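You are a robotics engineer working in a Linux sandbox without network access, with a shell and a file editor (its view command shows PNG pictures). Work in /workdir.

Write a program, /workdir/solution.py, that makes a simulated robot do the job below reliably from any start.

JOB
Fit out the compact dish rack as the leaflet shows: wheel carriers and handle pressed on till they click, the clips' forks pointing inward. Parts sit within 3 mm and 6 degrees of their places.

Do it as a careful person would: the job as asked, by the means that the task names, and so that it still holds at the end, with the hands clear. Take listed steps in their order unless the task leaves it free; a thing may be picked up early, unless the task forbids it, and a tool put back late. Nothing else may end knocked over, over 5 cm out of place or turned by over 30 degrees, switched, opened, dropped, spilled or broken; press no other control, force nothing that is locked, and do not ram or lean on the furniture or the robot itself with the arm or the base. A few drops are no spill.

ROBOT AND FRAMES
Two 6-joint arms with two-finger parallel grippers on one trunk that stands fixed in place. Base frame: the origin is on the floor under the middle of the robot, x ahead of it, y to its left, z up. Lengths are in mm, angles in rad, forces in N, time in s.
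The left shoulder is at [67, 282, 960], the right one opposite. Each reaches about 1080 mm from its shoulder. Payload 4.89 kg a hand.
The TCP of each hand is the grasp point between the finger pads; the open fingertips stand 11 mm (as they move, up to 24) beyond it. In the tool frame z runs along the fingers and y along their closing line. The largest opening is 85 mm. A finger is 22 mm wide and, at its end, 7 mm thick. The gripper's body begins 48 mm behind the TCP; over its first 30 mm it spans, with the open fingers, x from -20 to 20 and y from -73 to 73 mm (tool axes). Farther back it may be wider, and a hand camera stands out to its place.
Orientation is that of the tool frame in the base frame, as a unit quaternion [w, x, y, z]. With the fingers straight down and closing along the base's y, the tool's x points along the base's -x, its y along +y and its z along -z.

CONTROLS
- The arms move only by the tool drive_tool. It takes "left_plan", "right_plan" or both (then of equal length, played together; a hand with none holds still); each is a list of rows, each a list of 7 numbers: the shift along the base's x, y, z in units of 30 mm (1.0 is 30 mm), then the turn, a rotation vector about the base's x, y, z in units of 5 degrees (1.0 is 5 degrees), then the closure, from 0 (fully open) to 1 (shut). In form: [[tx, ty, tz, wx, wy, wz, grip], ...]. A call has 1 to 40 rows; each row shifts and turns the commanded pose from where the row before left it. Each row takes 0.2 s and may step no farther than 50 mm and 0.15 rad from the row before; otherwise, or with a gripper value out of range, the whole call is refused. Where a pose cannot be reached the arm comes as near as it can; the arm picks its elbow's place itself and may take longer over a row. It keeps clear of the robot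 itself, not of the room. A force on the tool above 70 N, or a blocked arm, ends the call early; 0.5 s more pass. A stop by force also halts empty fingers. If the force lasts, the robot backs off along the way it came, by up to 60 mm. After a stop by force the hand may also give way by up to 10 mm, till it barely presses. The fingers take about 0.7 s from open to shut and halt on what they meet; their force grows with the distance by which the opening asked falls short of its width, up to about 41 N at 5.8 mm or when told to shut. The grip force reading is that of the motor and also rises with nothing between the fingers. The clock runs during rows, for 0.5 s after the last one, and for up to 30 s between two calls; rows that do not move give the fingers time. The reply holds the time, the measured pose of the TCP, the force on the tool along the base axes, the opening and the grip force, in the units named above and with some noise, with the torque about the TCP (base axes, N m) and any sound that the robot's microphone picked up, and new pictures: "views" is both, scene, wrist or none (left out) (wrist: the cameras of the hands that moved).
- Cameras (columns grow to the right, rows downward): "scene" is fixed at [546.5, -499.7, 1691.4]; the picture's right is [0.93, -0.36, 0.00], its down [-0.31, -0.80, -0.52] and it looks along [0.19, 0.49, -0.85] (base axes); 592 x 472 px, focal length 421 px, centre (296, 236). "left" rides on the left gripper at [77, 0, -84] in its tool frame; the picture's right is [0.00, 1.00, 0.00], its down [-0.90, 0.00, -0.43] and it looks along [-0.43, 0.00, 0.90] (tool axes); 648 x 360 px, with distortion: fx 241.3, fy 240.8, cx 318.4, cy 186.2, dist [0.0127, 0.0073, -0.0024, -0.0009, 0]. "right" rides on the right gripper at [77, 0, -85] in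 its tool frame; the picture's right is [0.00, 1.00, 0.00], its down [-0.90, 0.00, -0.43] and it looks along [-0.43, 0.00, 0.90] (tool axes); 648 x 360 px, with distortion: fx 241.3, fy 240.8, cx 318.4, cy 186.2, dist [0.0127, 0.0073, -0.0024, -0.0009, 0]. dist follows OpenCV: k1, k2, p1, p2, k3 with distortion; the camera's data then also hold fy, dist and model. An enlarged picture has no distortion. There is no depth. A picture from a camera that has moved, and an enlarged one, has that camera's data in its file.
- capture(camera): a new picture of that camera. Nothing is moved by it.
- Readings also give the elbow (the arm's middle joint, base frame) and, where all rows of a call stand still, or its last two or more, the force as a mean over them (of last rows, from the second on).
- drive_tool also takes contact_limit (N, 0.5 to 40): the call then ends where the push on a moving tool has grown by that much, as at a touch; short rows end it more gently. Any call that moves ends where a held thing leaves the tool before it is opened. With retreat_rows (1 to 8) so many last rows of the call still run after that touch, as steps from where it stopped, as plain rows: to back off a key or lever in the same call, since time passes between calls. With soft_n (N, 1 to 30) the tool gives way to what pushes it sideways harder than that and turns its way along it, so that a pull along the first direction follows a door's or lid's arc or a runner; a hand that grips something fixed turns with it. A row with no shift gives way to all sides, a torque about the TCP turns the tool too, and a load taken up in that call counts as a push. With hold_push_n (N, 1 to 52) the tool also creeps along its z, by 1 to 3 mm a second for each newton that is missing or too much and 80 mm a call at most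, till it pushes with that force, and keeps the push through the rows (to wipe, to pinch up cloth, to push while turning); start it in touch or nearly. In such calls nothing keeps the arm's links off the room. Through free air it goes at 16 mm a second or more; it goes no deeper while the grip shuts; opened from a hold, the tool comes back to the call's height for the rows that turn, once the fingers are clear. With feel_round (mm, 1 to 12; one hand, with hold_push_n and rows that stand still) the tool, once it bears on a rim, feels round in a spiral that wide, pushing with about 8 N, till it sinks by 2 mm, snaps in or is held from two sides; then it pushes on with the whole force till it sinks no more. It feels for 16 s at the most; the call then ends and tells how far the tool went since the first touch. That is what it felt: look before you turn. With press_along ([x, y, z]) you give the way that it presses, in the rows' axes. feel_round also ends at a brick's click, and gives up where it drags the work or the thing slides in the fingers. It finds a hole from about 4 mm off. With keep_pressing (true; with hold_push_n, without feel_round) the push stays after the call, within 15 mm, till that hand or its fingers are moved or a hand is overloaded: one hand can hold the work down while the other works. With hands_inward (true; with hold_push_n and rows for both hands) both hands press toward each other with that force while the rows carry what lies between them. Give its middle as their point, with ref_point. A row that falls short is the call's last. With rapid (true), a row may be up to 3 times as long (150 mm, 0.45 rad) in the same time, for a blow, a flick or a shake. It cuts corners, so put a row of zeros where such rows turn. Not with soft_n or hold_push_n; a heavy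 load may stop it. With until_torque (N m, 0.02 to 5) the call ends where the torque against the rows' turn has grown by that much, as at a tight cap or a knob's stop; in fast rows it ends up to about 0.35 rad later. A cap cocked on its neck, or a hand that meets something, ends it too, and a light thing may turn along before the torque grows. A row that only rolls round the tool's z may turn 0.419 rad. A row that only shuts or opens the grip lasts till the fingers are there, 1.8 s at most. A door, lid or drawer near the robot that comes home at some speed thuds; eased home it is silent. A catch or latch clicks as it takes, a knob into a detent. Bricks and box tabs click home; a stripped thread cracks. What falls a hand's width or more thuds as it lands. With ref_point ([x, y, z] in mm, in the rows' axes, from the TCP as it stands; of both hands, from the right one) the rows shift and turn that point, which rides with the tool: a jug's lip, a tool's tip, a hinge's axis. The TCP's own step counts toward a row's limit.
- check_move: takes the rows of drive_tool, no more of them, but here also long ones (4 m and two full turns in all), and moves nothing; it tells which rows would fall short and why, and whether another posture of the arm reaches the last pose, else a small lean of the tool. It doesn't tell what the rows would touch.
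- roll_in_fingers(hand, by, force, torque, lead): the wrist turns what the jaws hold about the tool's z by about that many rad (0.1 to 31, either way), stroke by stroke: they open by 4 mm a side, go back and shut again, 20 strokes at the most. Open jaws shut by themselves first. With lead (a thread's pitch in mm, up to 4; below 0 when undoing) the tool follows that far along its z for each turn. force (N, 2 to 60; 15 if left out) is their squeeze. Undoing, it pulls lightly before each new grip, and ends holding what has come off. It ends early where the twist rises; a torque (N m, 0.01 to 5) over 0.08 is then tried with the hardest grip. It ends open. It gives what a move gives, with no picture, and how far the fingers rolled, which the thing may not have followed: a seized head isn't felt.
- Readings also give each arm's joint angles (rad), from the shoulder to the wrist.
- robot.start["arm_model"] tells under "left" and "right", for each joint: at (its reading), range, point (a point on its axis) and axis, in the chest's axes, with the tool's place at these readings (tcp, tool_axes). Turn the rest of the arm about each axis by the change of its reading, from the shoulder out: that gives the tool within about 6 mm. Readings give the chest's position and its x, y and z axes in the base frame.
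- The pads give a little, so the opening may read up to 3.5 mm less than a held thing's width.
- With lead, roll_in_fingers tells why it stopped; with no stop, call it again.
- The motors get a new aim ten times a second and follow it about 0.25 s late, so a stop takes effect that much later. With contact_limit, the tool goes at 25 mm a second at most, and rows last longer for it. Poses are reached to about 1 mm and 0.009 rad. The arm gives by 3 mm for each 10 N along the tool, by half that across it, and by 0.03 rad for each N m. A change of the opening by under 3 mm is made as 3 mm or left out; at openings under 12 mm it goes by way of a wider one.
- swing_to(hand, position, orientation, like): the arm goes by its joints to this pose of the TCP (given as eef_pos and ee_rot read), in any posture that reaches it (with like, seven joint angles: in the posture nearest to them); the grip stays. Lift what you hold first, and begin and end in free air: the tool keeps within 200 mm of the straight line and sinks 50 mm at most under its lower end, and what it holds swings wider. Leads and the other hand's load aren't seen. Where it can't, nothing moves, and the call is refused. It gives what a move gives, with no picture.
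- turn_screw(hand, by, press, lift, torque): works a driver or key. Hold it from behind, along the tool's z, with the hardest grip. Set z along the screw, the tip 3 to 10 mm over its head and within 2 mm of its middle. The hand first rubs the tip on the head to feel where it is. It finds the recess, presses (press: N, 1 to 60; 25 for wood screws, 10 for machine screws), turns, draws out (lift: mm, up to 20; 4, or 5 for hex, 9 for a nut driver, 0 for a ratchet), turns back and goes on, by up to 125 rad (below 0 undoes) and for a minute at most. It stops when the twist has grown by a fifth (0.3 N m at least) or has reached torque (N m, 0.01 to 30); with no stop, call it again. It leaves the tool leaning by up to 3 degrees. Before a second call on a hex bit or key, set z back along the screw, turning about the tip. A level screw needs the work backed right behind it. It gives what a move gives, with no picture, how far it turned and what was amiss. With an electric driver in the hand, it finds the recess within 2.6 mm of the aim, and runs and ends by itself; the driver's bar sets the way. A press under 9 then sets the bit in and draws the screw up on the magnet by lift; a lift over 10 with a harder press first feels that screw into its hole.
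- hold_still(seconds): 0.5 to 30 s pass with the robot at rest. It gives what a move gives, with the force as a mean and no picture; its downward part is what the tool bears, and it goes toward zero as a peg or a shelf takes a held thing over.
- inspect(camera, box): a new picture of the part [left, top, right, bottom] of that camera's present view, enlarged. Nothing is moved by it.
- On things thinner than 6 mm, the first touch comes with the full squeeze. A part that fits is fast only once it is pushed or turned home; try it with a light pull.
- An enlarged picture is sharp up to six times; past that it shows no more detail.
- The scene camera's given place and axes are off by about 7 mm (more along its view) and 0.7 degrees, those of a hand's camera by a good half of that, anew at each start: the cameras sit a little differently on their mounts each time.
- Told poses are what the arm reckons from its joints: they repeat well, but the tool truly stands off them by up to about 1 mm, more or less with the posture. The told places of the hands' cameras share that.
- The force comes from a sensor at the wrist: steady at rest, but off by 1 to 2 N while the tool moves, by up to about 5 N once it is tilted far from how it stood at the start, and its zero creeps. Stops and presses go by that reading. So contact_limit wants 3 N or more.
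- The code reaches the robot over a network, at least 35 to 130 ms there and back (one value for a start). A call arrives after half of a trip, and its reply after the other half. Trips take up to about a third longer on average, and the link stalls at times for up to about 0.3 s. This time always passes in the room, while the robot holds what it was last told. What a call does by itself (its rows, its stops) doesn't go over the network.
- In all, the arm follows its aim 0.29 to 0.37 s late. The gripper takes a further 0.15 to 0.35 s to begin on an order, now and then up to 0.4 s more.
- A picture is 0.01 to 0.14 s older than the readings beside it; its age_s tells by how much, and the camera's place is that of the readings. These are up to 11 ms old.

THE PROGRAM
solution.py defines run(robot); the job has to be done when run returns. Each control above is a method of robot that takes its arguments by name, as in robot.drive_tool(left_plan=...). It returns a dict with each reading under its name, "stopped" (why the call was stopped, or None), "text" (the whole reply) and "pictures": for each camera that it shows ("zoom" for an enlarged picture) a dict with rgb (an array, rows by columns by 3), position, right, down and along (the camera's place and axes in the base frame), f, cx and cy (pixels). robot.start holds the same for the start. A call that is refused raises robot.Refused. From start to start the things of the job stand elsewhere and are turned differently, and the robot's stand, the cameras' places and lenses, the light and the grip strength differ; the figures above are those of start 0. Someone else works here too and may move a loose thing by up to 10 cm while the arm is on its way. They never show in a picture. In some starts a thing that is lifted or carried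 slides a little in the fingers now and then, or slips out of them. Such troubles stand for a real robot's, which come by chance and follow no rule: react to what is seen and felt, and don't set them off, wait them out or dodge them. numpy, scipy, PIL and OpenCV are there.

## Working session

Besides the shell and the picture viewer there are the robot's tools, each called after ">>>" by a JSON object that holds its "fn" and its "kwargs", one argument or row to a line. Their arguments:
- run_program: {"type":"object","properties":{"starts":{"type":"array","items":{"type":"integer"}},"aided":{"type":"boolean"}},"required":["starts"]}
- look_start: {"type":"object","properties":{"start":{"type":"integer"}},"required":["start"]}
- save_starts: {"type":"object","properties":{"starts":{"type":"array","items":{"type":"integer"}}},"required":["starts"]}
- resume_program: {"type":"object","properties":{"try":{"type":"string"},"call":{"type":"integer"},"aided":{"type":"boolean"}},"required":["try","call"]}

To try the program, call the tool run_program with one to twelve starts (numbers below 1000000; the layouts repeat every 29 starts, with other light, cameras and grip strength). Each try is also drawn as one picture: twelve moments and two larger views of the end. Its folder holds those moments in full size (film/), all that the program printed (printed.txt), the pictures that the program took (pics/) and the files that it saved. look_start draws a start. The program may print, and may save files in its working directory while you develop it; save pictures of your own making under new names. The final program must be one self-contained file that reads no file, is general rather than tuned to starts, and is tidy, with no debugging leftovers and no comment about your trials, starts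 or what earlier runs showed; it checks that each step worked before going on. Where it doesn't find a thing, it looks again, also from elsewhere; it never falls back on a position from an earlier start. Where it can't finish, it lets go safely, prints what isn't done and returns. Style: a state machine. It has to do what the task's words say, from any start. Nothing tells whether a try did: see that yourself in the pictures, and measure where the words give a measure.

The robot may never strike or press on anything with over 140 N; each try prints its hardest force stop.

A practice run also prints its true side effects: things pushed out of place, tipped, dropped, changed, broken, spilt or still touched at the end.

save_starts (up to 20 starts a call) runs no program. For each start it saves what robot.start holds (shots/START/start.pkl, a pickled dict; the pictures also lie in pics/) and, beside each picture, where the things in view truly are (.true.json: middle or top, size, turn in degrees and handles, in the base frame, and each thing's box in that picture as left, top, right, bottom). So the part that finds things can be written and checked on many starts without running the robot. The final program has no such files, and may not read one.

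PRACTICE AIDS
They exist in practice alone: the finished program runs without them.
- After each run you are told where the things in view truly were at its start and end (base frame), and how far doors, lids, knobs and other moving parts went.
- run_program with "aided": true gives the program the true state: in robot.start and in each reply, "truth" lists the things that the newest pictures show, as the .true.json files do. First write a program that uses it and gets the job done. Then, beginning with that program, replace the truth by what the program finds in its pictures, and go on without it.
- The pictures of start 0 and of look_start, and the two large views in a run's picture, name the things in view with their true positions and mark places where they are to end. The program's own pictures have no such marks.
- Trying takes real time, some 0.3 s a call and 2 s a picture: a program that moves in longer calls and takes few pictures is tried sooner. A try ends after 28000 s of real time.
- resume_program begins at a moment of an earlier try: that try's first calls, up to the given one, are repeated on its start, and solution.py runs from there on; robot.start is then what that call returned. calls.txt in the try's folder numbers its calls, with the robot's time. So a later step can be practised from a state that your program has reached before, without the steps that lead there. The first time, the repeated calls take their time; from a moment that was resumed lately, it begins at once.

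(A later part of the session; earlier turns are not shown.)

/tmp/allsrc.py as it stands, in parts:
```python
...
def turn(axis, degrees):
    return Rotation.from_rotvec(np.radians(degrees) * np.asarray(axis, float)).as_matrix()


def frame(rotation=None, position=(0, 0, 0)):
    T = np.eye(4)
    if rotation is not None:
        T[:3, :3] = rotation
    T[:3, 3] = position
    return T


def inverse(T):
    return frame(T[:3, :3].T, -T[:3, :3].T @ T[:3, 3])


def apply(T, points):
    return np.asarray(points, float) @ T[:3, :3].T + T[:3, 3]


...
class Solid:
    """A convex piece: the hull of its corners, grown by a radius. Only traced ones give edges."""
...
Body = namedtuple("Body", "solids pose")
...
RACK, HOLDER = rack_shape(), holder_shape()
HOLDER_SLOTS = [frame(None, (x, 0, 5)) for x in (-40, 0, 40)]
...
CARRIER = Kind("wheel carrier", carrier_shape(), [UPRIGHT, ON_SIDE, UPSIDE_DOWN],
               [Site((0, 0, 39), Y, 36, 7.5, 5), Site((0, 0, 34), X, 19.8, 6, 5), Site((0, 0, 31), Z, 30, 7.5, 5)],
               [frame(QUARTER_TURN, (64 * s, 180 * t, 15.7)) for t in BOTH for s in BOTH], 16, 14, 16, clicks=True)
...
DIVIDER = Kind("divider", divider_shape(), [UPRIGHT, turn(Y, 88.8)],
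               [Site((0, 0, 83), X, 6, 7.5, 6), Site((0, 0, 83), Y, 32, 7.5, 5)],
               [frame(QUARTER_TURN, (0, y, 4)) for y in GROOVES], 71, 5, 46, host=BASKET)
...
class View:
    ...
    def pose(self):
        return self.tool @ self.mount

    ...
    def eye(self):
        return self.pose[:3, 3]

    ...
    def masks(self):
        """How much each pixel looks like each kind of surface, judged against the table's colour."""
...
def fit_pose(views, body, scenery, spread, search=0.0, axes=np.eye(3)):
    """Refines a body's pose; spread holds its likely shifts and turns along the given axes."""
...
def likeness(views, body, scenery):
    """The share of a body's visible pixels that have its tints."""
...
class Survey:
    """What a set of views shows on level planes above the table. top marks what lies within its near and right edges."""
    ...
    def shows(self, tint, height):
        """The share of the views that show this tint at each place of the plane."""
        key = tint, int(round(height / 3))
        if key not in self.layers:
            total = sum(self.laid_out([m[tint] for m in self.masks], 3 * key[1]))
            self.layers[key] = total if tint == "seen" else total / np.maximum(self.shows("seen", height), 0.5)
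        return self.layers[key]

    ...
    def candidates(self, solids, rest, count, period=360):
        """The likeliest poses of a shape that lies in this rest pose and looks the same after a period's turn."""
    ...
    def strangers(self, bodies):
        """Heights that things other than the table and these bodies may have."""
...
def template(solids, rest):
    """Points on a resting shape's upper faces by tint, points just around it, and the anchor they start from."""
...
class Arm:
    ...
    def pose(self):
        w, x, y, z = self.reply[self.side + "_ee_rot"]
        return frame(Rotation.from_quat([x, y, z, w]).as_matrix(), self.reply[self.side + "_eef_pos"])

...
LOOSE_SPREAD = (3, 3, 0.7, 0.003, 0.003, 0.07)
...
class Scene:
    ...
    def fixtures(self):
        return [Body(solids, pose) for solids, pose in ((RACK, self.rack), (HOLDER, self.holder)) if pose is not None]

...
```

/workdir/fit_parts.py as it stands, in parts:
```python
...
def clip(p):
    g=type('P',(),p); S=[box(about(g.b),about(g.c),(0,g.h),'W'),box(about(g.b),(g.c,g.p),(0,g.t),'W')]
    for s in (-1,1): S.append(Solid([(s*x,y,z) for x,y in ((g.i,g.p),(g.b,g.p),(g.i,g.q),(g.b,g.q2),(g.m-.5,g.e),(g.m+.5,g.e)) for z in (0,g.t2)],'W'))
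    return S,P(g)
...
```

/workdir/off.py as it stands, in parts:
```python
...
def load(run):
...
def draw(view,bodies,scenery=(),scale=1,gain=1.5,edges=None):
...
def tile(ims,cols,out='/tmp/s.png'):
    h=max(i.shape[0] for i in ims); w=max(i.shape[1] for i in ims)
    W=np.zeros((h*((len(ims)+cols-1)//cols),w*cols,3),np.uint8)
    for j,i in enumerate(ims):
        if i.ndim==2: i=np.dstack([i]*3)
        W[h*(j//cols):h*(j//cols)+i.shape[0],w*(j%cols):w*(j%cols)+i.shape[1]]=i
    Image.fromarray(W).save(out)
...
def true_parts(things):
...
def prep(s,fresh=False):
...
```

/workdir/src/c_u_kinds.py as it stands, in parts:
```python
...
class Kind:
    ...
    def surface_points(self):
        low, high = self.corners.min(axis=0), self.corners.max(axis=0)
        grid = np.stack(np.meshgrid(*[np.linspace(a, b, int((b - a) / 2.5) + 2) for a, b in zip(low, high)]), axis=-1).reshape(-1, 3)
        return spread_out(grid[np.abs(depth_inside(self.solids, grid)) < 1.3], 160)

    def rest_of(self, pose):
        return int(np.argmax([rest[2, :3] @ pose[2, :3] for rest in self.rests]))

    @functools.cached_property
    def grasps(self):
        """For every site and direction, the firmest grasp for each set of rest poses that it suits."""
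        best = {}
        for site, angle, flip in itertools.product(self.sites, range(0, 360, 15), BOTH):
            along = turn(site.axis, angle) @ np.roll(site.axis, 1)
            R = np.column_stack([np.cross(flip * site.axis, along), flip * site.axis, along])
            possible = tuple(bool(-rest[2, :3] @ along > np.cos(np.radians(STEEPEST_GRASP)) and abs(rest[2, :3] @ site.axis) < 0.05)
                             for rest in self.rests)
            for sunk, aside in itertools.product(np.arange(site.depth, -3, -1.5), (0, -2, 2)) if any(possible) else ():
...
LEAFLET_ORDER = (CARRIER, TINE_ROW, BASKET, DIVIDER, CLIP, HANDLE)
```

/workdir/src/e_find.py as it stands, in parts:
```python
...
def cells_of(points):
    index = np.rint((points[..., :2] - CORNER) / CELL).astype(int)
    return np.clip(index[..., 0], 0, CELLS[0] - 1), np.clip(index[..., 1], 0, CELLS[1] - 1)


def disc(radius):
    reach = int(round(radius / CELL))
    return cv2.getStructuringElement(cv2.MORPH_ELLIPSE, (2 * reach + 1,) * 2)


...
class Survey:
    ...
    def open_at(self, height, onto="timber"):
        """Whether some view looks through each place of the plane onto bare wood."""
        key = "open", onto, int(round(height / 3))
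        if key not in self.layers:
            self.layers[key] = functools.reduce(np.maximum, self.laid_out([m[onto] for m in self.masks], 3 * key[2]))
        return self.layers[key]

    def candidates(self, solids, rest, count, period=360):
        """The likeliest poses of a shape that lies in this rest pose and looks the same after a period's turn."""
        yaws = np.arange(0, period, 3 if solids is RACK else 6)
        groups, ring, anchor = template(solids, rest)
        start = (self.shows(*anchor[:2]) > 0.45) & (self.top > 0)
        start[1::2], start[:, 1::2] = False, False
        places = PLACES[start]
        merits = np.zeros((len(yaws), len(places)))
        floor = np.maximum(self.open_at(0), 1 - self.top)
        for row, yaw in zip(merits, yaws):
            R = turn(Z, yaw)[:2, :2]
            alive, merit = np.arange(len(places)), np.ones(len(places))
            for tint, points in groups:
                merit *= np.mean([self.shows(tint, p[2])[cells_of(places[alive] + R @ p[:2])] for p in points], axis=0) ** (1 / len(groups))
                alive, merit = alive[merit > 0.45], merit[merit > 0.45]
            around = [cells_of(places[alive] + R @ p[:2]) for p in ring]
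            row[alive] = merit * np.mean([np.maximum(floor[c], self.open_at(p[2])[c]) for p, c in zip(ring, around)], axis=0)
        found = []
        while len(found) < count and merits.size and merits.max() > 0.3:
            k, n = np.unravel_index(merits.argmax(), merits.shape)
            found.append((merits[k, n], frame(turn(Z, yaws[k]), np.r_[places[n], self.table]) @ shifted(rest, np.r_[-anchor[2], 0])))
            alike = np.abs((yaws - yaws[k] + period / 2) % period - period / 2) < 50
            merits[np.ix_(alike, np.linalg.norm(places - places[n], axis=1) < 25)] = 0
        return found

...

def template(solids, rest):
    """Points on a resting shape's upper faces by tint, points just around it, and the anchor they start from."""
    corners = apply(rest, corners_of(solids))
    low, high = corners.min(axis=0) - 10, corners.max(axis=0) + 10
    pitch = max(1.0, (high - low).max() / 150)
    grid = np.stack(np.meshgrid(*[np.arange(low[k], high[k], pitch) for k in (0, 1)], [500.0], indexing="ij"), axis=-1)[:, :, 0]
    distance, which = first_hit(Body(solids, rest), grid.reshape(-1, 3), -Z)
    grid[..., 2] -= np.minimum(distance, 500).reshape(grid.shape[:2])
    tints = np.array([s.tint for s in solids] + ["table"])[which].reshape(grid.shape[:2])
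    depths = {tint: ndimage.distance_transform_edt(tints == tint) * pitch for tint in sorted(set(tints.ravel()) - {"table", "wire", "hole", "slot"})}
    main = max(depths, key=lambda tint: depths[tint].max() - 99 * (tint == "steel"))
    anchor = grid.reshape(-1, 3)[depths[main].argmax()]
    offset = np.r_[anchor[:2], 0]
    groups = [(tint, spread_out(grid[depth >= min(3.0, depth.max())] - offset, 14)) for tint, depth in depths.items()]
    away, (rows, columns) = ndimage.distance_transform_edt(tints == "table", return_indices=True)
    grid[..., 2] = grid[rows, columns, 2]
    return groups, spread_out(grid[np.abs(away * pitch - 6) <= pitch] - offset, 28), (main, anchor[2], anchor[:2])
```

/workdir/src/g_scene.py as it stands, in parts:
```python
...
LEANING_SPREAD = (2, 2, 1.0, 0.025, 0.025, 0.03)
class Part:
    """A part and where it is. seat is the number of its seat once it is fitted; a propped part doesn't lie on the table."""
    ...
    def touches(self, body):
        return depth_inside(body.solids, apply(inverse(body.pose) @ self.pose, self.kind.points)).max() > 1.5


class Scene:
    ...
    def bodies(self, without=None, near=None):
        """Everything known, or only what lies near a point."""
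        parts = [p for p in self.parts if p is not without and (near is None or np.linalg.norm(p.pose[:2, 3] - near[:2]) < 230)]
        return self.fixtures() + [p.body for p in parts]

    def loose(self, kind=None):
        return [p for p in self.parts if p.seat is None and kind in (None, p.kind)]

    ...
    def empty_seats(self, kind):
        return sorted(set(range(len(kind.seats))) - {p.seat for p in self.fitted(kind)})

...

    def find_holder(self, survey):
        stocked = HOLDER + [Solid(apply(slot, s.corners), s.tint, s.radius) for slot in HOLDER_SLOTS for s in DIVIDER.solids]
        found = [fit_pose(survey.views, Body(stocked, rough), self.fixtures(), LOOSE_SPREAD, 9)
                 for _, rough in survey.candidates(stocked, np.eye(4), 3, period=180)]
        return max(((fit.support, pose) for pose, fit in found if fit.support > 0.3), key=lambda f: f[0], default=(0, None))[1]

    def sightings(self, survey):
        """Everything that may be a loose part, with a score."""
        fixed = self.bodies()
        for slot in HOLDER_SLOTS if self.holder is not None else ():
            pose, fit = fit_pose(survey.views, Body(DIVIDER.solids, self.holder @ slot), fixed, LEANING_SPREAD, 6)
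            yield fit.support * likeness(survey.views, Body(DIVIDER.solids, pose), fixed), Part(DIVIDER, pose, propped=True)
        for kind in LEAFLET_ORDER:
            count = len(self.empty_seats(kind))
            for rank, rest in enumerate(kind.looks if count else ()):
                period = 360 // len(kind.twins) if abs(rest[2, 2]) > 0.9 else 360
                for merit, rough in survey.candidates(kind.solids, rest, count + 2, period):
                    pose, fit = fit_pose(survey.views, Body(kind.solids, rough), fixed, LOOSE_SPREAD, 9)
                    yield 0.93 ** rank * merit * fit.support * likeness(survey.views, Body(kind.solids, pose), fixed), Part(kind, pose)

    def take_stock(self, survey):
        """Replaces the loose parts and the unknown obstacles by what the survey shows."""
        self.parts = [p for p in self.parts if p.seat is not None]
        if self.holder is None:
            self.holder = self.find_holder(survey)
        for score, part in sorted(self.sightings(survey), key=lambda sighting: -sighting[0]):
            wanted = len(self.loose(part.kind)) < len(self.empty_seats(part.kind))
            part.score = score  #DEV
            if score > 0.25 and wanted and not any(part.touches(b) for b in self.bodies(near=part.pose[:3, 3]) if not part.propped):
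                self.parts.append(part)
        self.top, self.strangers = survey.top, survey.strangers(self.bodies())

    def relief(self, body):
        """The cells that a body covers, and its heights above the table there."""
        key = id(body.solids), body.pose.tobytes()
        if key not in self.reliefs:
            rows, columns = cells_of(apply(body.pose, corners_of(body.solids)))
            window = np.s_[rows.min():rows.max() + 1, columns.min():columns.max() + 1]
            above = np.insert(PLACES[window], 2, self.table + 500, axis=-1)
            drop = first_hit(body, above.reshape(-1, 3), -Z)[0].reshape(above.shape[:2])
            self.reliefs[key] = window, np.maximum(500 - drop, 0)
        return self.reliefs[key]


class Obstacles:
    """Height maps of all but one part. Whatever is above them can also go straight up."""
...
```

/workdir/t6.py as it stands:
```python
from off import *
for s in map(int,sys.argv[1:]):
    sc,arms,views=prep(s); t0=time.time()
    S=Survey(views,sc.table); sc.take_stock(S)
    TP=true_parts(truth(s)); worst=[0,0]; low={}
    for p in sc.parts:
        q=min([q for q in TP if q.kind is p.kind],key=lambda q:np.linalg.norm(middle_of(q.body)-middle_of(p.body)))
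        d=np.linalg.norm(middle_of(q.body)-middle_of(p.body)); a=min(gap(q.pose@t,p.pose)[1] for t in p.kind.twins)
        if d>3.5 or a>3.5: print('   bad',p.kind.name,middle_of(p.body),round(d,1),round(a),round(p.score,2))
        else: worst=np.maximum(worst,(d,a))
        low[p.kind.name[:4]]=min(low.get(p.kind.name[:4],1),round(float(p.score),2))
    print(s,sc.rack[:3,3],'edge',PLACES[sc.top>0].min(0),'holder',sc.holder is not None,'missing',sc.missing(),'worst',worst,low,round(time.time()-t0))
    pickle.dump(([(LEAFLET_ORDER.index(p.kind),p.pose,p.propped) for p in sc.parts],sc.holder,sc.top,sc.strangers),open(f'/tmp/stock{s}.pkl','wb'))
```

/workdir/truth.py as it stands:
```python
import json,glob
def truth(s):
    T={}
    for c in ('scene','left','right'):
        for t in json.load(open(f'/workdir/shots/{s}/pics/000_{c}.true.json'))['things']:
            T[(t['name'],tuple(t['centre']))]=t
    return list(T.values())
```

```bash
cd /workdir && export OMP_NUM_THREADS=1 && cat > t8.py <<'E'
from off import *
s=int(sys.argv[1])
sc,arms,views=prep(s); S=Survey(views,sc.table)
stocked = HOLDER + [Solid(apply(slot, s.corners), s.tint, s.radius) for slot in HOLDER_SLOTS for s in DIVIDER.solids]
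print([t['centre'] for t in truth(s) if 'divider' in t['name']])
for m,p in S.candidates(stocked,np.eye(4),6,180):
    q,f=fit_pose(views,Body(stocked,p),sc.fixtures(),LOOSE_SPREAD,9)
    print(round(m,2),p[:3,3],np.degrees(np.arctan2(p[1,0],p[0,0])),f.support)
TP=true_parts(truth(s))
print([(q.pose[:3,3],q.pose[2,2]) for q in TP if q.kind is CARRIER])
for rest in CARRIER.looks[:2]:
  for m,p in S.candidates(CARRIER.solids,rest,8,180):
    q,f=fit_pose(views,Body(CARRIER.solids,p),sc.fixtures(),LOOSE_SPREAD,9)
    print(round(m,2),p[:3,3],np.degrees(np.arctan2(p[1,0],p[0,0])),f.support,likeness(views,Body(CARRIER.solids,q),sc.fixtures()))
g,ring,anchor=template(CARRIER.solids,np.eye(4)); print([(t,len(p)) for t,p in g],anchor)
ims=[(255*S.shows('wood',26)).astype(np.uint8),(255*S.shows('white',97)).astype(np.uint8),(255*S.shows('grey',46)).astype(np.uint8),(255*S.shows('white',30)).astype(np.uint8)]
tile([cv2.resize(i[::-1,::-1][150:380,350:680],None,fx=2,fy=2) for i in ims],2)
E
python3 t8.py 1
```

```text
[[918.0, -239.0, 791.0], [920.0, -279.0, 791.0], [923.0, -316.0, 791.0]]
0.68 [ 618.   -417.78  740.52] 96.00000000000001 0.06900003654579068
0.68 [ 612.14 -370.68  740.52] 119.99999999999999 0.12599136696688873
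0.65 [ 786.44 -489.82  740.52] 174.0 0.04209055232875226
0.65 [ 612.14 -398.68  740.52] 119.99999999999999 0.10058360799195794
0.64 [ 614.44 -349.82  740.52] 174.0 0.109145162090796
0.61 [ 612.03 -485.04  740.52] 162.0 0.06872231130638196
[(array([ 648.06, -235.4 ,  750.  ]), np.float64(2.220446049250313e-16)), (array([ 748., -292.,  740.]), np.float64(1.0)), (array([ 801., -268.,  740.]), np.float64(1.0000000000000002)), (array([ 851., -263.,  740.]), np.float64(1.0))]
0.94 [1167.36 -477.01  740.52] 96.00000000000001 0.04819277108433735 0.7379434328757328
0.94 [1263.36 -477.01  740.52] 96.00000000000001 0.08888888888888889 0.8279210790733381
0.94 [1207.36 -477.01  740.52] 96.00000000000001 0.0898876404494382 0.7433577946254185
0.94 [1107.36 -477.01  740.52] 96.00000000000001 0.0490966518719991 0.6235341039197199
0.94 [1139.36 -477.01  740.52] 96.00000000000001 0.04597701149425287 0.7184296332465278
0.94 [1235.36 -477.01  740.52] 96.00000000000001 0.0838694892023045 0.7861662664773947
0.93 [1079.36 -477.01  740.52] 96.00000000000001 0.11538461538461539 0.49615267306397864
0.88 [ 749.22 -291.76  740.52] 18.0 0.8730680063801759 0.8500044143507841
0.94 [ 649.   -236.3   750.42] 0.0 0.8376777039166012 0.863666919393277
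0.91 [1176.3  -507.    750.42] 89.99999999999999 0.0625 0.6168698481875713
0.9 [1252.3  -507.    750.42] 89.99999999999999 0.08860759493670886 0.6956995913856908
0.9 [1204.3  -507.    750.42] 89.99999999999999 0.07620035870487428 0.6808915864648143
0.9 [1120.3  -507.    750.42] 89.99999999999999 0.07058823529411765 0.5818452047645499
0.9 [1148.3  -507.    750.42] 89.99999999999999 0.07142857142857142 0.6071162268104199
0.89 [1092.3  -507.    750.42] 89.99999999999999 0.09693725128662152 0.48734311704282407
0.8 [1057.94 -505.55  750.42] 78.0 0.09813277219923949 0.4035419178161134
[(np.str_('grey'), 14), (np.str_('white'), 14)] (np.str_('grey'), np.float64(46.0), array([ 0.1, -8.7]))
```

View /tmp/s.png

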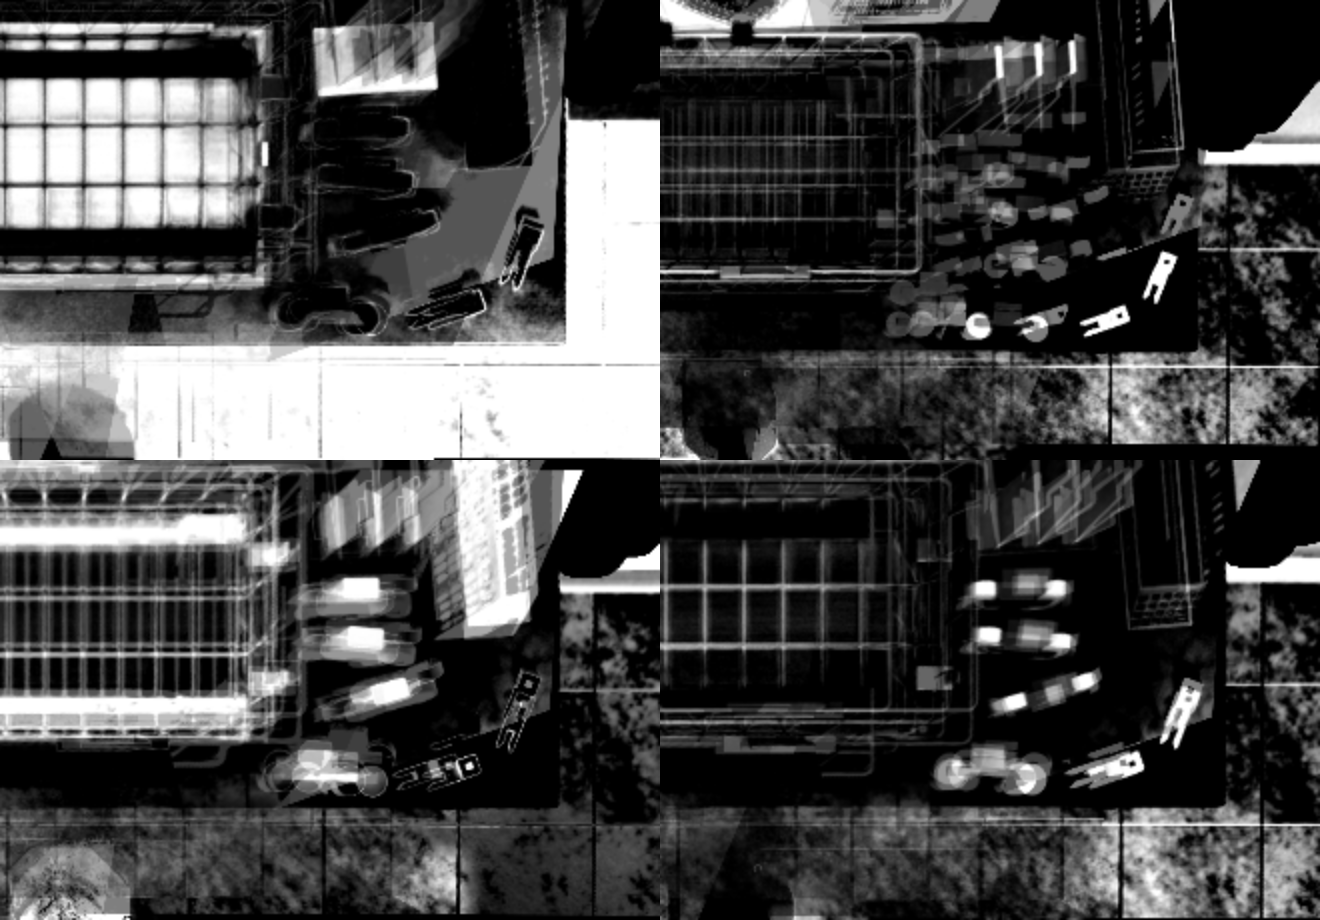

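```bash
cd /workdir && export OMP_NUM_THREADS=1 && python3 - <<'E'
p='src/e_find.py'; s=open(p).read()
s=s.replace('''                merit *= np.mean([self.shows(tint, p[2])[cells_of(places[alive] + R @ p[:2])] for p in points], axis=0) ** (1 / len(groups))
''','''                under = [cells_of(places[alive] + R @ p[:2]) for p in points]
                merit *= np.mean([self.shows(tint, p[2])[c] * trust[c] for p, c in zip(points, under)], axis=0) ** (1 / len(groups))
''')
s=s.replace('''        floor = np.maximum(self.open_at(0), 1 - self.top)
''','''        floor, trust = np.where(self.top, self.open_at(0), 0.7), np.where(self.top, 1.0, 0.35)
''')
s=s.replace('''& (self.top > 0)
        start[1::2]''','''& (cv2.erode(self.top, disc(2)) > 0)
        start[1::2]''')
open(p,'w').write(s)
E
python3 t8.py 1
```

```text
[[918.0, -239.0, 791.0], [920.0, -279.0, 791.0], [923.0, -316.0, 791.0]]
0.54 [800.    56.   740.52] 89.99999999999999 0.20048155504683055
0.53 [800.    24.   740.52] 89.99999999999999 0.16714160975569
0.5 [ 784.   -460.    740.52] 0.0 0.10326131858278484
0.5 [914.44  54.18 740.52] 174.0 0.21575467912916121
0.5 [914.22  54.   740.52] 6.000000000000001 0.16063382204891746
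0.5 [ 905.25 -280.24  740.52] 114.00000000000001 0.18994580953826523
[(array([ 648.06, -235.4 ,  750.  ]), np.float64(2.220446049250313e-16)), (array([ 748., -292.,  740.]), np.float64(1.0)), (array([ 801., -268.,  740.]), np.float64(1.0000000000000002)), (array([ 851., -263.,  740.]), np.float64(1.0))]
0.88 [ 749.22 -291.76  740.52] 18.0 0.8730680063801759 0.8500044143507841
0.86 [ 803.19 -264.66  740.52] 174.0 0.9398602029727231 0.8934257842048033
0.86 [ 851.9  -259.3   740.52] 0.0 0.9001382464024099 0.8970731504403862
0.79 [1207.3   579.9   740.52] 89.99999999999999 0.08259813749488285 0.5519440232661732
0.77 [1235.3   579.9   740.52] 89.99999999999999 0.1714301571841491 0.5669800925389522
0.76 [1155.34  580.81  740.52] 84.0 0.13709611691655374 0.5912925677592528
0.73 [ 663.19 -232.66  740.52] 174.0 0.1906968235552912 0.7017994550747634
0.73 [1107.9   604.7   740.52] 0.0 0.027156178412368226 0.28292514596666607
0.94 [ 649.   -236.3   750.42] 0.0 0.8376777039166012 0.863666919393277
0.6 [ 824.75 -275.23  750.42] 36.0 0.1895868451238976 0.541598706190116
0.58 [ 826.44 -274.92  750.42] 174.0 0.1788386171403439 0.5416961541155723
0.56 [ 699.23 -263.25  750.42] 126.0 0.2900111500987504 0.5713809577234384
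0.56 [1034.9   102.79  750.42] 144.0 0.13736442479749275 0.6003172439527856
0.54 [1029.55   89.94  750.42] 168.0 0.19739289071990151 0.6303688459079284
0.54 [1265.99   94.49  750.42] 132.0 0.1378470462729986 0.4624735074429899
0.54 [ 834.9  -269.21  750.42] 144.0 0.19479858801978206 0.5136449933052063
[(np.str_('grey'), 14), (np.str_('white'), 14)] (np.str_('grey'), np.float64(46.0), array([ 0.1, -8.7]))
```

```bash
cd /workdir && export OMP_NUM_THREADS=1 && python3 - <<'E'
p='src/g_scene.py'; s=open(p).read()
old=s[s.index("    def find_holder"):s.index("    def relief")]
new='''    def find_holder(self, survey):
        """The block that the loose dividers stand in."""
        standing = [p for p in self.loose(DIVIDER) if p.propped]
        scenery = [Body(RACK, self.rack)] + [p.body for p in self.parts]
        found = [fit_pose(survey.views, Body(HOLDER, DIVIDER.settled(p.pose, self.table + slot[2, 3]) @ inverse(slot)), scenery, LOOSE_SPREAD, 6)
                 for p in standing[:1] for slot in HOLDER_SLOTS]
        return max(found, key=lambda f: f[1].support * likeness(survey.views, Body(HOLDER, f[0]), scenery), default=[self.holder])[0]

    def sightings(self, survey):
        """Everything that may be a loose part, with a score."""
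        fixed = [Body(RACK, self.rack)] + [p.body for p in self.parts]
        for kind in LEAFLET_ORDER:
            count = len(self.empty_seats(kind))
            for rank, rest in enumerate(kind.looks if count else ()):
                propped = kind is DIVIDER and rank == 0
                period = 360 // len(kind.twins) if abs(rest[2, 2]) > 0.9 else 360
                for merit, rough in survey.candidates(kind.solids, HOLDER_SLOTS[1] if propped else rest, count + 3, period):
                    pose, fit = fit_pose(survey.views, Body(kind.solids, rough), fixed, LEANING_SPREAD if propped else LOOSE_SPREAD, 9)
                    score = 0.93 ** rank * merit * fit.support * likeness(survey.views, Body(kind.solids, pose), fixed)
                    yield score, Part(kind, pose, propped)

    def take_stock(self, survey):
        """Replaces the loose parts and the unknown obstacles by what the survey shows."""
        self.parts = [p for p in self.parts if p.seat is not None]
        for score, part in sorted(self.sightings(survey), key=lambda sighting: -sighting[0]):
            wanted = len(self.loose(part.kind)) < len(self.empty_seats(part.kind))
            part.score = score  #DEV
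            if score > 0.25 and wanted and not any(part.touches(b) for b in [Body(RACK, self.rack)] + [p.body for p in self.parts]):
                self.parts.append(part)
        self.holder = self.find_holder(survey)
        self.top, self.strangers = survey.top, survey.strangers(self.bodies())

'''
s=s.replace(old,new)
open(p,'w').write(s)
p='src/c_u_kinds.py'; s=open(p).read()
s=s.replace('''    @functools.cached_property
    def grasps''','''    def settled(self, pose, height):
        """The nearest pose in which the part rests level at this height."""
        rest = self.rests[self.rest_of(pose)]
        R = pose[:3, :3] @ rest[:3, :3].T
        yaw = np.degrees(np.arctan2(R[1, 0] - R[0, 1], R[0, 0] + R[1, 1]))
        return frame(turn(Z, yaw), np.r_[pose[:2, 3], height]) @ rest

    @functools.cached_property
    def grasps''')
open(p,'w').write(s)
E
sed -i "s/'holder',sc.holder is not None/'holder',None if sc.holder is None else sc.holder[:3,3]/" t6.py
(python3 t6.py 0 1 2 3 4 > /tmp/a.txt 2>&1 &  python3 t6.py 5 6 7 8 9 > /tmp/b.txt 2>&1; wait); cat /tmp/a.txt /tmp/b.txt
```

```text
   bad basket [ 919.44 -363.59  780.73] 4.1 0 0.7
0 [774.06  44.74 741.71] edge [ 586. -428.] holder None missing {'divider': 3} worst [2.53 0.7 ] {'tine': 0.63, 'bask': 0.7, 'clip': 0.66, 'whee': 0.59, 'hand': 0.61} 18
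1 [825.14  -5.11 740.52] edge [ 636. -478.] holder None missing {'divider': 3} worst [2.32 1.29] {'tine': 0.71, 'whee': 0.63, 'clip': 0.63, 'hand': 0.59, 'bask': 0.5} 19
   bad basket [ 925.85 -372.62  780.47] 3.7 0 0.57
2 [775.1   43.82 741.19] edge [ 586. -430.] holder None missing {'divider': 3} worst [2.63 0.59] {'tine': 0.6, 'clip': 0.6, 'whee': 0.56, 'bask': 0.57, 'hand': 0.39} 19
3 [775.11 144.43 740.48] edge [ 586. -330.] holder None missing {'divider': 3} worst [2.47 0.53] {'tine': 0.64, 'whee': 0.6, 'clip': 0.48, 'bask': 0.67, 'hand': 0.6} 18
   bad wheel carrier [ 680.37 -424.52  750.74] 1.0 4 0.34
4 [775.07  44.28 740.73] edge [ 586. -428.] holder None missing {'divider': 3} worst [2.68 0.76] {'tine': 0.56, 'whee': 0.34, 'clip': 0.58, 'bask': 0.6, 'hand': 0.54} 19
   bad basket [ 878.09 -324.6   780.25] 4.0 0 0.65
5 [773.82  95.04 740.81] edge [ 586. -378.] holder None missing {'divider': 3} worst [2.38 0.47] {'tine': 0.65, 'whee': 0.63, 'clip': 0.62, 'bask': 0.65, 'hand': 0.44} 18
6 [775.24  45.09 740.45] edge [ 586. -428.] holder None missing {'divider': 3} worst [2.44 0.64] {'tine': 0.68, 'clip': 0.61, 'whee': 0.57, 'bask': 0.56, 'hand': 0.53} 18
7 [775.48  -4.54 740.87] edge [ 586. -476.] holder None missing {'divider': 3} worst [3.12 0.65] {'tine': 0.59, 'clip': 0.64, 'whee': 0.48, 'bask': 0.6, 'hand': 0.46} 19
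8 [773.89 -55.16 740.19] edge [ 586. -528.] holder None missing {'wheel carrier': 1, 'basket': 1, 'divider': 3} worst [1.96 0.59] {'tine': 0.63, 'whee': 0.72, 'clip': 0.6, 'hand': 0.44} 18
9 [774.19 -56.53 741.38] edge [ 586. -528.] holder None missing {'basket': 1, 'divider': 3} worst [2.59 0.47] {'clip': 0.71, 'tine': 0.59, 'whee': 0.57, 'hand': 0.65} 20
```

```bash
cd /workdir && export OMP_NUM_THREADS=1 && cat > t8.py <<'E'
from off import *
s=int(sys.argv[1])
sc,arms,views=prep(s); S=Survey(views,sc.table)
print([t['centre'] for t in truth(s) if 'divider' in t['name']])
g,ring,anchor=template(DIVIDER.solids,HOLDER_SLOTS[1]); print(g,ring,anchor)
for m,p in S.candidates(DIVIDER.solids,HOLDER_SLOTS[1],10,180):
    q,f=fit_pose(views,Body(DIVIDER.solids,p),sc.fixtures(),LEANING_SPREAD,9)
    print(round(m,2),p[:3,3],np.degrees(np.arctan2(p[1,0],p[0,0])),f.support,likeness(views,Body(DIVIDER.solids,q),sc.fixtures()))
E
python3 t8.py 1 | tail -14
```

```text
 [ -7.  27.  97.]
 [ -3.  43.  77.]
 [  7.   0.  97.]
 [  7.   8.  97.]] (np.str_('white'), np.float64(97.0), array([  0. , -13.5]))
1.0 [960.    65.5  745.52] 0.0 0.15985275979252753 0.3745132110521088
1.0 [ 988.   -230.5   745.52] 0.0 0.1679846059965683 0.42833099261503654
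1.0 [1080.    557.5   745.52] 0.0 0.04384039463214552 0.24610078253713594
1.0 [1204.    121.5   745.52] 0.0 0.15806407597912678 0.6333794487847222
1.0 [958.59 -26.57 745.52] 6.000000000000001 0.11934725770063291 0.22932479574073175
1.0 [1274.59 -446.57  745.52] 6.000000000000001 0.001954834387363468 0.5764079212335108
1.0 [985.19 -74.8  745.52] 12.0 0.13274970743422052 0.6125413211271724
1.0 [977.25 -36.31 745.52] 29.999999999999996 0.15676808149768115 0.49343815439755156
1.0 [1232.06  130.92  745.52] 36.0 0.09119995683319083 0.6720397416935411
1.0 [ 709.08 -408.06  745.52] 53.99999999999999 0.26126979556984203 0.6648005582330231
```

```bash
cd /workdir && export OMP_NUM_THREADS=1 && python3 - <<'E'
p='src/e_find.py'; s=open(p).read()
s=s.replace("def candidates(self, solids, rest, count, period=360):","def candidates(self, solids, rest, count, period=360, clearest=None):")
s=s.replace("template(solids, rest)\n        start","template(solids, rest, clearest)\n        start")
s=s.replace("def template(solids, rest):","def template(solids, rest, clearest):")
s=s.replace("    main = max(depths,","    main = clearest or max(depths,")
open(p,'w').write(s)
E
cat > t8.py <<'E'
from off import *
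for s in map(int,sys.argv[1:]):
  sc,arms,views=prep(s); S=Survey(views,sc.table)
  print([t['centre'] for t in truth(s) if 'divider' in t['name']])
  for slot in HOLDER_SLOTS[:2]:
    stocked = HOLDER + [Solid(apply(slot, s.corners), s.tint, s.radius) for s in DIVIDER.solids]
    for m,p in S.candidates(stocked,np.eye(4),4,360,'white'):
        q,f=fit_pose(views,Body(stocked,p),sc.fixtures(),LOOSE_SPREAD,9)
        print(round(m,2),q[:3,3],round(np.degrees(np.arctan2(q[1,0],q[0,0]))),round(f.support,2),round(likeness(views,Body(stocked,q),sc.fixtures()),2))
E
python3 t8.py 1 3 8
```

```text
[[918.0, -239.0, 791.0], [920.0, -279.0, 791.0], [923.0, -316.0, 791.0]]
0.79 [ 920.16 -274.38  741.5 ] 93 0.61 0.51
0.78 [902.44 -41.52 740.57] -179 0.39 0.65
0.77 [ 920.52 -278.07  741.17] -86 0.72 0.49
0.77 [900.77  53.87 740.35] 174 0.29 0.66
0.79 [ 920.57 -278.25  741.22] 94 0.7 0.56
0.75 [ 920.62 -278.37  741.16] -86 0.69 0.56
0.7 [ 918.18 -239.2   740.97] -86 0.55 0.4
0.68 [ 823.14 -466.    740.59] 4 0.29 0.43
[[885.0, -92.0, 791.0], [885.0, -132.0, 791.0], [885.0, -169.0, 791.0]]
0.72 [ 885.58 -130.07  740.84] 90 0.71 0.45
0.7 [758.38 164.94 740.51] 1 0.5 0.75
0.69 [703.71 245.59 740.4 ] -3 0.37 0.71
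0.67 [ 885.53 -131.    740.84] -90 0.69 0.46
0.72 [ 885.43 -131.03  741.05] 90 0.7 0.49
0.66 [ 885.42 -131.03  741.06] -90 0.7 0.49
0.64 [885.68 -93.11 740.68] 90 0.55 0.34
0.64 [767.76 123.79 740.3 ] 178 0.33 0.79
[[930.0, -293.0, 791.0], [925.0, -333.0, 791.0], [919.0, -369.0, 791.0]]
0.75 [851.38 -73.6  740.12] -177 0.31 0.63
0.73 [ 851.39 -114.32  740.26] -179 0.41 0.64
0.71 [ 598.2  -487.38  740.23] -114 0.05 0.77
0.69 [ 923.85 -330.85  740.69] 82 0.67 0.43
0.7 [ 923.52 -331.33  741.  ] 82 0.71 0.45
0.65 [765.94  42.82 740.21] -180 0.35 0.74
0.64 [766.09  39.55 740.1 ] 0 0.42 0.73
0.64 [ 918.37 -367.4   740.65] 82 0.51 0.36
```

```bash
cd /workdir && export OMP_NUM_THREADS=1 && python3 - <<'E'
p='src/g_scene.py'; s=open(p).read()
old=s[s.index("    def find_holder"):s.index("    def relief")]
new='''    def find_holder(self, survey):
        """The block that the dividers stand in, as long as one of them is left there."""
        found = [(0.5, self.holder)]
        for slot, period in zip(HOLDER_SLOTS, (360, 180)):
            stocked = HOLDER + [Solid(apply(slot, s.corners), s.tint, s.radius) for s in DIVIDER.solids]
            for _, rough in survey.candidates(stocked, np.eye(4), 7, period, "white"):
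                if not Part(DIVIDER, rough).touches(Body(RACK, self.rack)):
                    pose, fit = fit_pose(survey.views, Body(stocked, rough), [Body(RACK, self.rack)], LOOSE_SPREAD, 9)
                    found.append((fit.support, pose))
        return max(found, key=lambda f: f[0])[1]

    def sightings(self, survey):
        """Everything that may be a loose part, with a score."""
        fixed = self.bodies()
        for slot in HOLDER_SLOTS if self.holder is not None else ():
            pose, fit = fit_pose(survey.views, Body(DIVIDER.solids, self.holder @ slot), fixed, LEANING_SPREAD, 6)
            yield fit.support * likeness(survey.views, Body(DIVIDER.solids, pose), fixed), Part(DIVIDER, pose, propped=True)
        for kind in LEAFLET_ORDER:
            count = len(self.empty_seats(kind))
            for rank, rest in enumerate(kind.looks if count else ()):
                period = 360 // len(kind.twins) if abs(rest[2, 2]) > 0.9 else 360
                for merit, rough in survey.candidates(kind.solids, rest, count + 3, period):
                    pose, fit = fit_pose(survey.views, Body(kind.solids, rough), fixed, LOOSE_SPREAD, 9)
                    score = 0.93 ** rank * np.sqrt(merit) * fit.support * likeness(survey.views, Body(kind.solids, pose), fixed)
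                    yield score, Part(kind, pose)

    def take_stock(self, survey):
        """Replaces the loose parts and the unknown obstacles by what the survey shows."""
        self.parts = [p for p in self.parts if p.seat is not None]
        self.holder = self.find_holder(survey)
        for score, part in sorted(self.sightings(survey), key=lambda sighting: -sighting[0]):
            wanted = len(self.loose(part.kind)) < len(self.empty_seats(part.kind))
            part.score = score  #DEV
            if score > 0.3 and wanted and (part.propped or not any(map(part.touches, self.bodies()))):
                self.parts.append(part)
        self.top, self.strangers = survey.top, survey.strangers(self.bodies())

'''
s=s.replace(old,new)
open(p,'w').write(s)
E
(python3 t6.py 0 1 2 3 4 > /tmp/a.txt 2>&1 &  python3 t6.py 5 6 7 8 9 > /tmp/b.txt 2>&1; wait); cat /tmp/a.txt /tmp/b.txt
cat > t9.py <<'E'
from off import *
def stock(s):
    sc,arms,views=prep(s); L,sc.holder,sc.top,sc.strangers=pickle.load(open(f'/tmp/stock{s}.pkl','rb'))
    sc.parts=[Part(LEAFLET_ORDER[k],p,pr) for k,p,pr in L]
    return sc,arms,views
if __name__=='__main__':
  ims=[]
  for s in range(9):
    sc,arms,views=stock(s); O=Obstacles(sc)
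    im=np.dstack([sc.strangers/330*255,np.clip((O.tight-sc.table)*2,0,255),O.spare*90]).astype(np.uint8)[::-1,::-1]
    ims.append(cv2.resize(im[:,:700],None,fx=.7,fy=.7,interpolation=cv2.INTER_AREA))
  tile(ims,3)
E
python3 t9.py
```

```text
   bad basket [ 919.44 -363.59  780.73] 4.1 0 0.71
0 [774.06  44.74 741.71] edge [ 586. -428.] holder [ 884.29 -230.5   741.86] missing {'divider': 1} worst [3.02 1.54] {'tine': 0.71, 'bask': 0.71, 'clip': 0.67, 'whee': 0.6, 'hand': 0.65, 'divi': 0.3} 20
1 [825.14  -5.11 740.52] edge [ 636. -478.] holder [ 920.52 -278.07  741.17] missing {} worst [2.32 1.72] {'tine': 0.74, 'whee': 0.65, 'clip': 0.63, 'hand': 0.61, 'bask': 0.56, 'divi': 0.42} 21
   bad basket [ 925.85 -372.62  780.47] 3.7 0 0.6
2 [775.1   43.82 741.19] edge [ 586. -430.] holder [ 870.48 -227.9   741.75] missing {'divider': 1} worst [2.63 1.55] {'tine': 0.65, 'whee': 0.57, 'clip': 0.6, 'bask': 0.6, 'hand': 0.43, 'divi': 0.35} 21
3 [775.11 144.43 740.48] edge [ 586. -330.] holder [ 885.58 -130.07  740.84] missing {} worst [2.47 1.56] {'tine': 0.69, 'whee': 0.62, 'bask': 0.69, 'clip': 0.5, 'hand': 0.62, 'divi': 0.48} 20
   bad wheel carrier [ 680.37 -424.52  750.74] 1.0 4 0.41
4 [775.07  44.28 740.73] edge [ 586. -428.] holder [ 881.5  -243.99  741.13] missing {} worst [2.68 1.72] {'tine': 0.62, 'whee': 0.41, 'clip': 0.58, 'bask': 0.63, 'hand': 0.58, 'divi': 0.33} 21
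   bad basket [ 878.09 -324.6   780.25] 4.0 0 0.68
5 [773.82  95.04 740.81] edge [ 586. -378.] holder [ 929.92 -177.69  741.02] missing {} worst [2.49 1.62] {'tine': 0.69, 'whee': 0.66, 'bask': 0.68, 'clip': 0.63, 'hand': 0.5, 'divi': 0.32} 20
6 [775.24  45.09 740.45] edge [ 586. -428.] holder [ 874.89 -232.03  741.22] missing {'divider': 1} worst [2.44 1.85] {'tine': 0.7, 'clip': 0.62, 'whee': 0.64, 'bask': 0.6, 'hand': 0.55, 'divi': 0.35} 20
7 [775.48  -4.54 740.87] edge [ 586. -476.] holder [ 872.9  -268.2   741.48] missing {} worst [3.28 1.47] {'tine': 0.67, 'clip': 0.64, 'whee': 0.52, 'bask': 0.64, 'hand': 0.5, 'divi': 0.31} 21
8 [773.89 -55.16 740.19] edge [ 586. -528.] holder [ 923.52 -331.33  741.  ] missing {'wheel carrier': 1, 'basket': 1} worst [1.96 1.34] {'tine': 0.68, 'whee': 0.73, 'clip': 0.6, 'divi': 0.54, 'hand': 0.48} 20
9 [774.19 -56.53 741.38] edge [ 586. -528.] holder [ 954.43 -348.18  741.89] missing {'basket': 1} worst [2.77 1.49] {'clip': 0.72, 'tine': 0.63, 'whee': 0.59, 'hand': 0.68, 'divi': 0.35} 21
```

View /tmp/s.png

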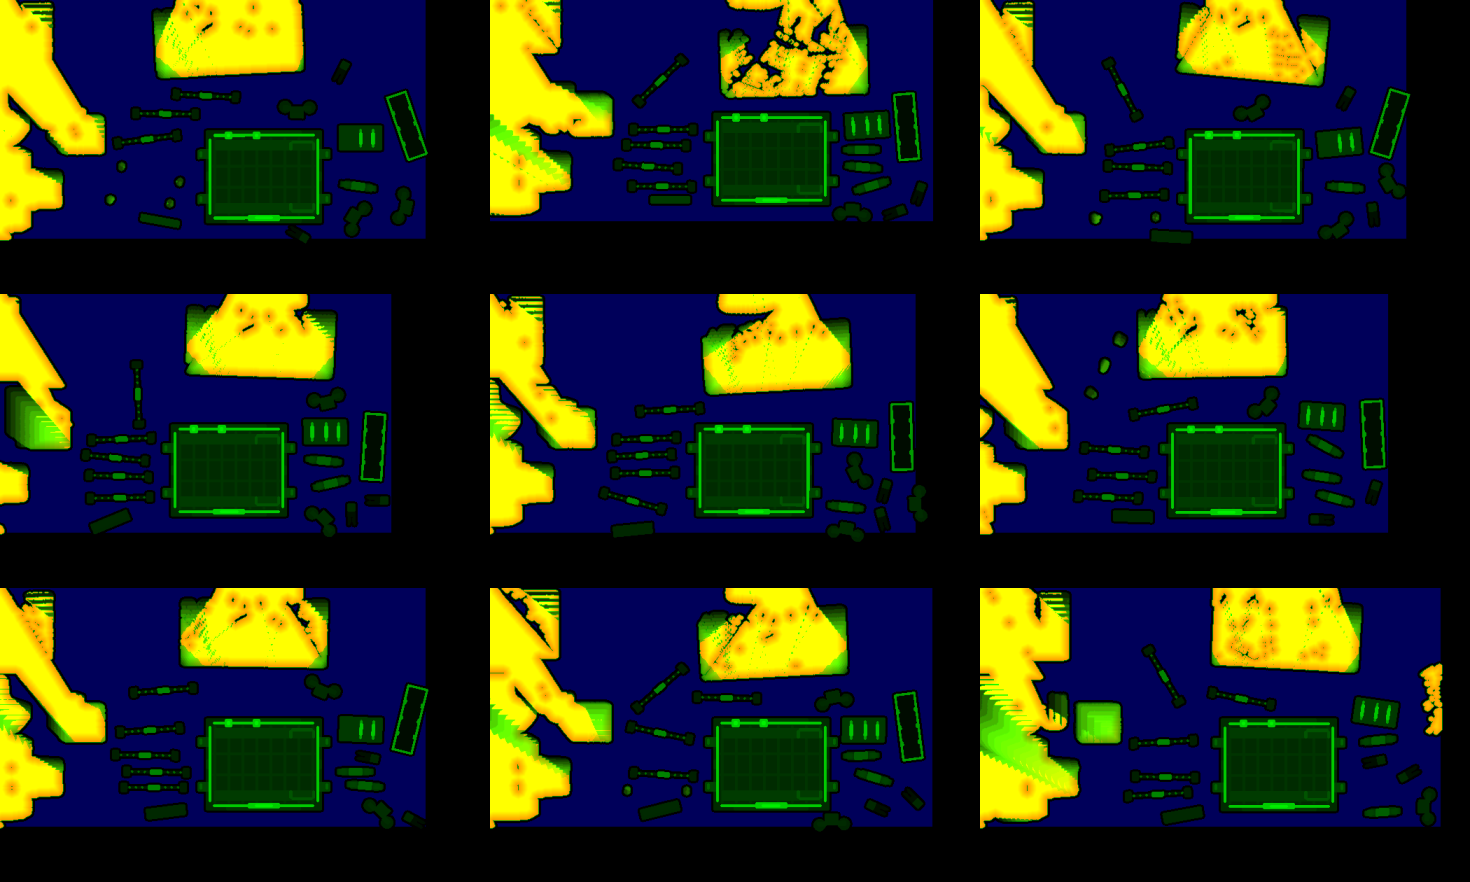

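```bash
cd /workdir && export OMP_NUM_THREADS=1 && cat > t8.py <<'E'
from off import *
sc,arms,views=prep(1); ims=[]
for i in (1,2,4,6,7,9):
    v=views[i]; ims+=[cv2.resize(draw(v,[]),None,fx=.6,fy=.6),cv2.resize((255*np.dstack([v.masks['table'],v.masks['timber'],v.masks['seen']*.3])).astype(np.uint8),None,fx=.6,fy=.6)]
tile(ims,4); print(views[0].size)
E
python3 t8.py
```

```text
[648 359]
```

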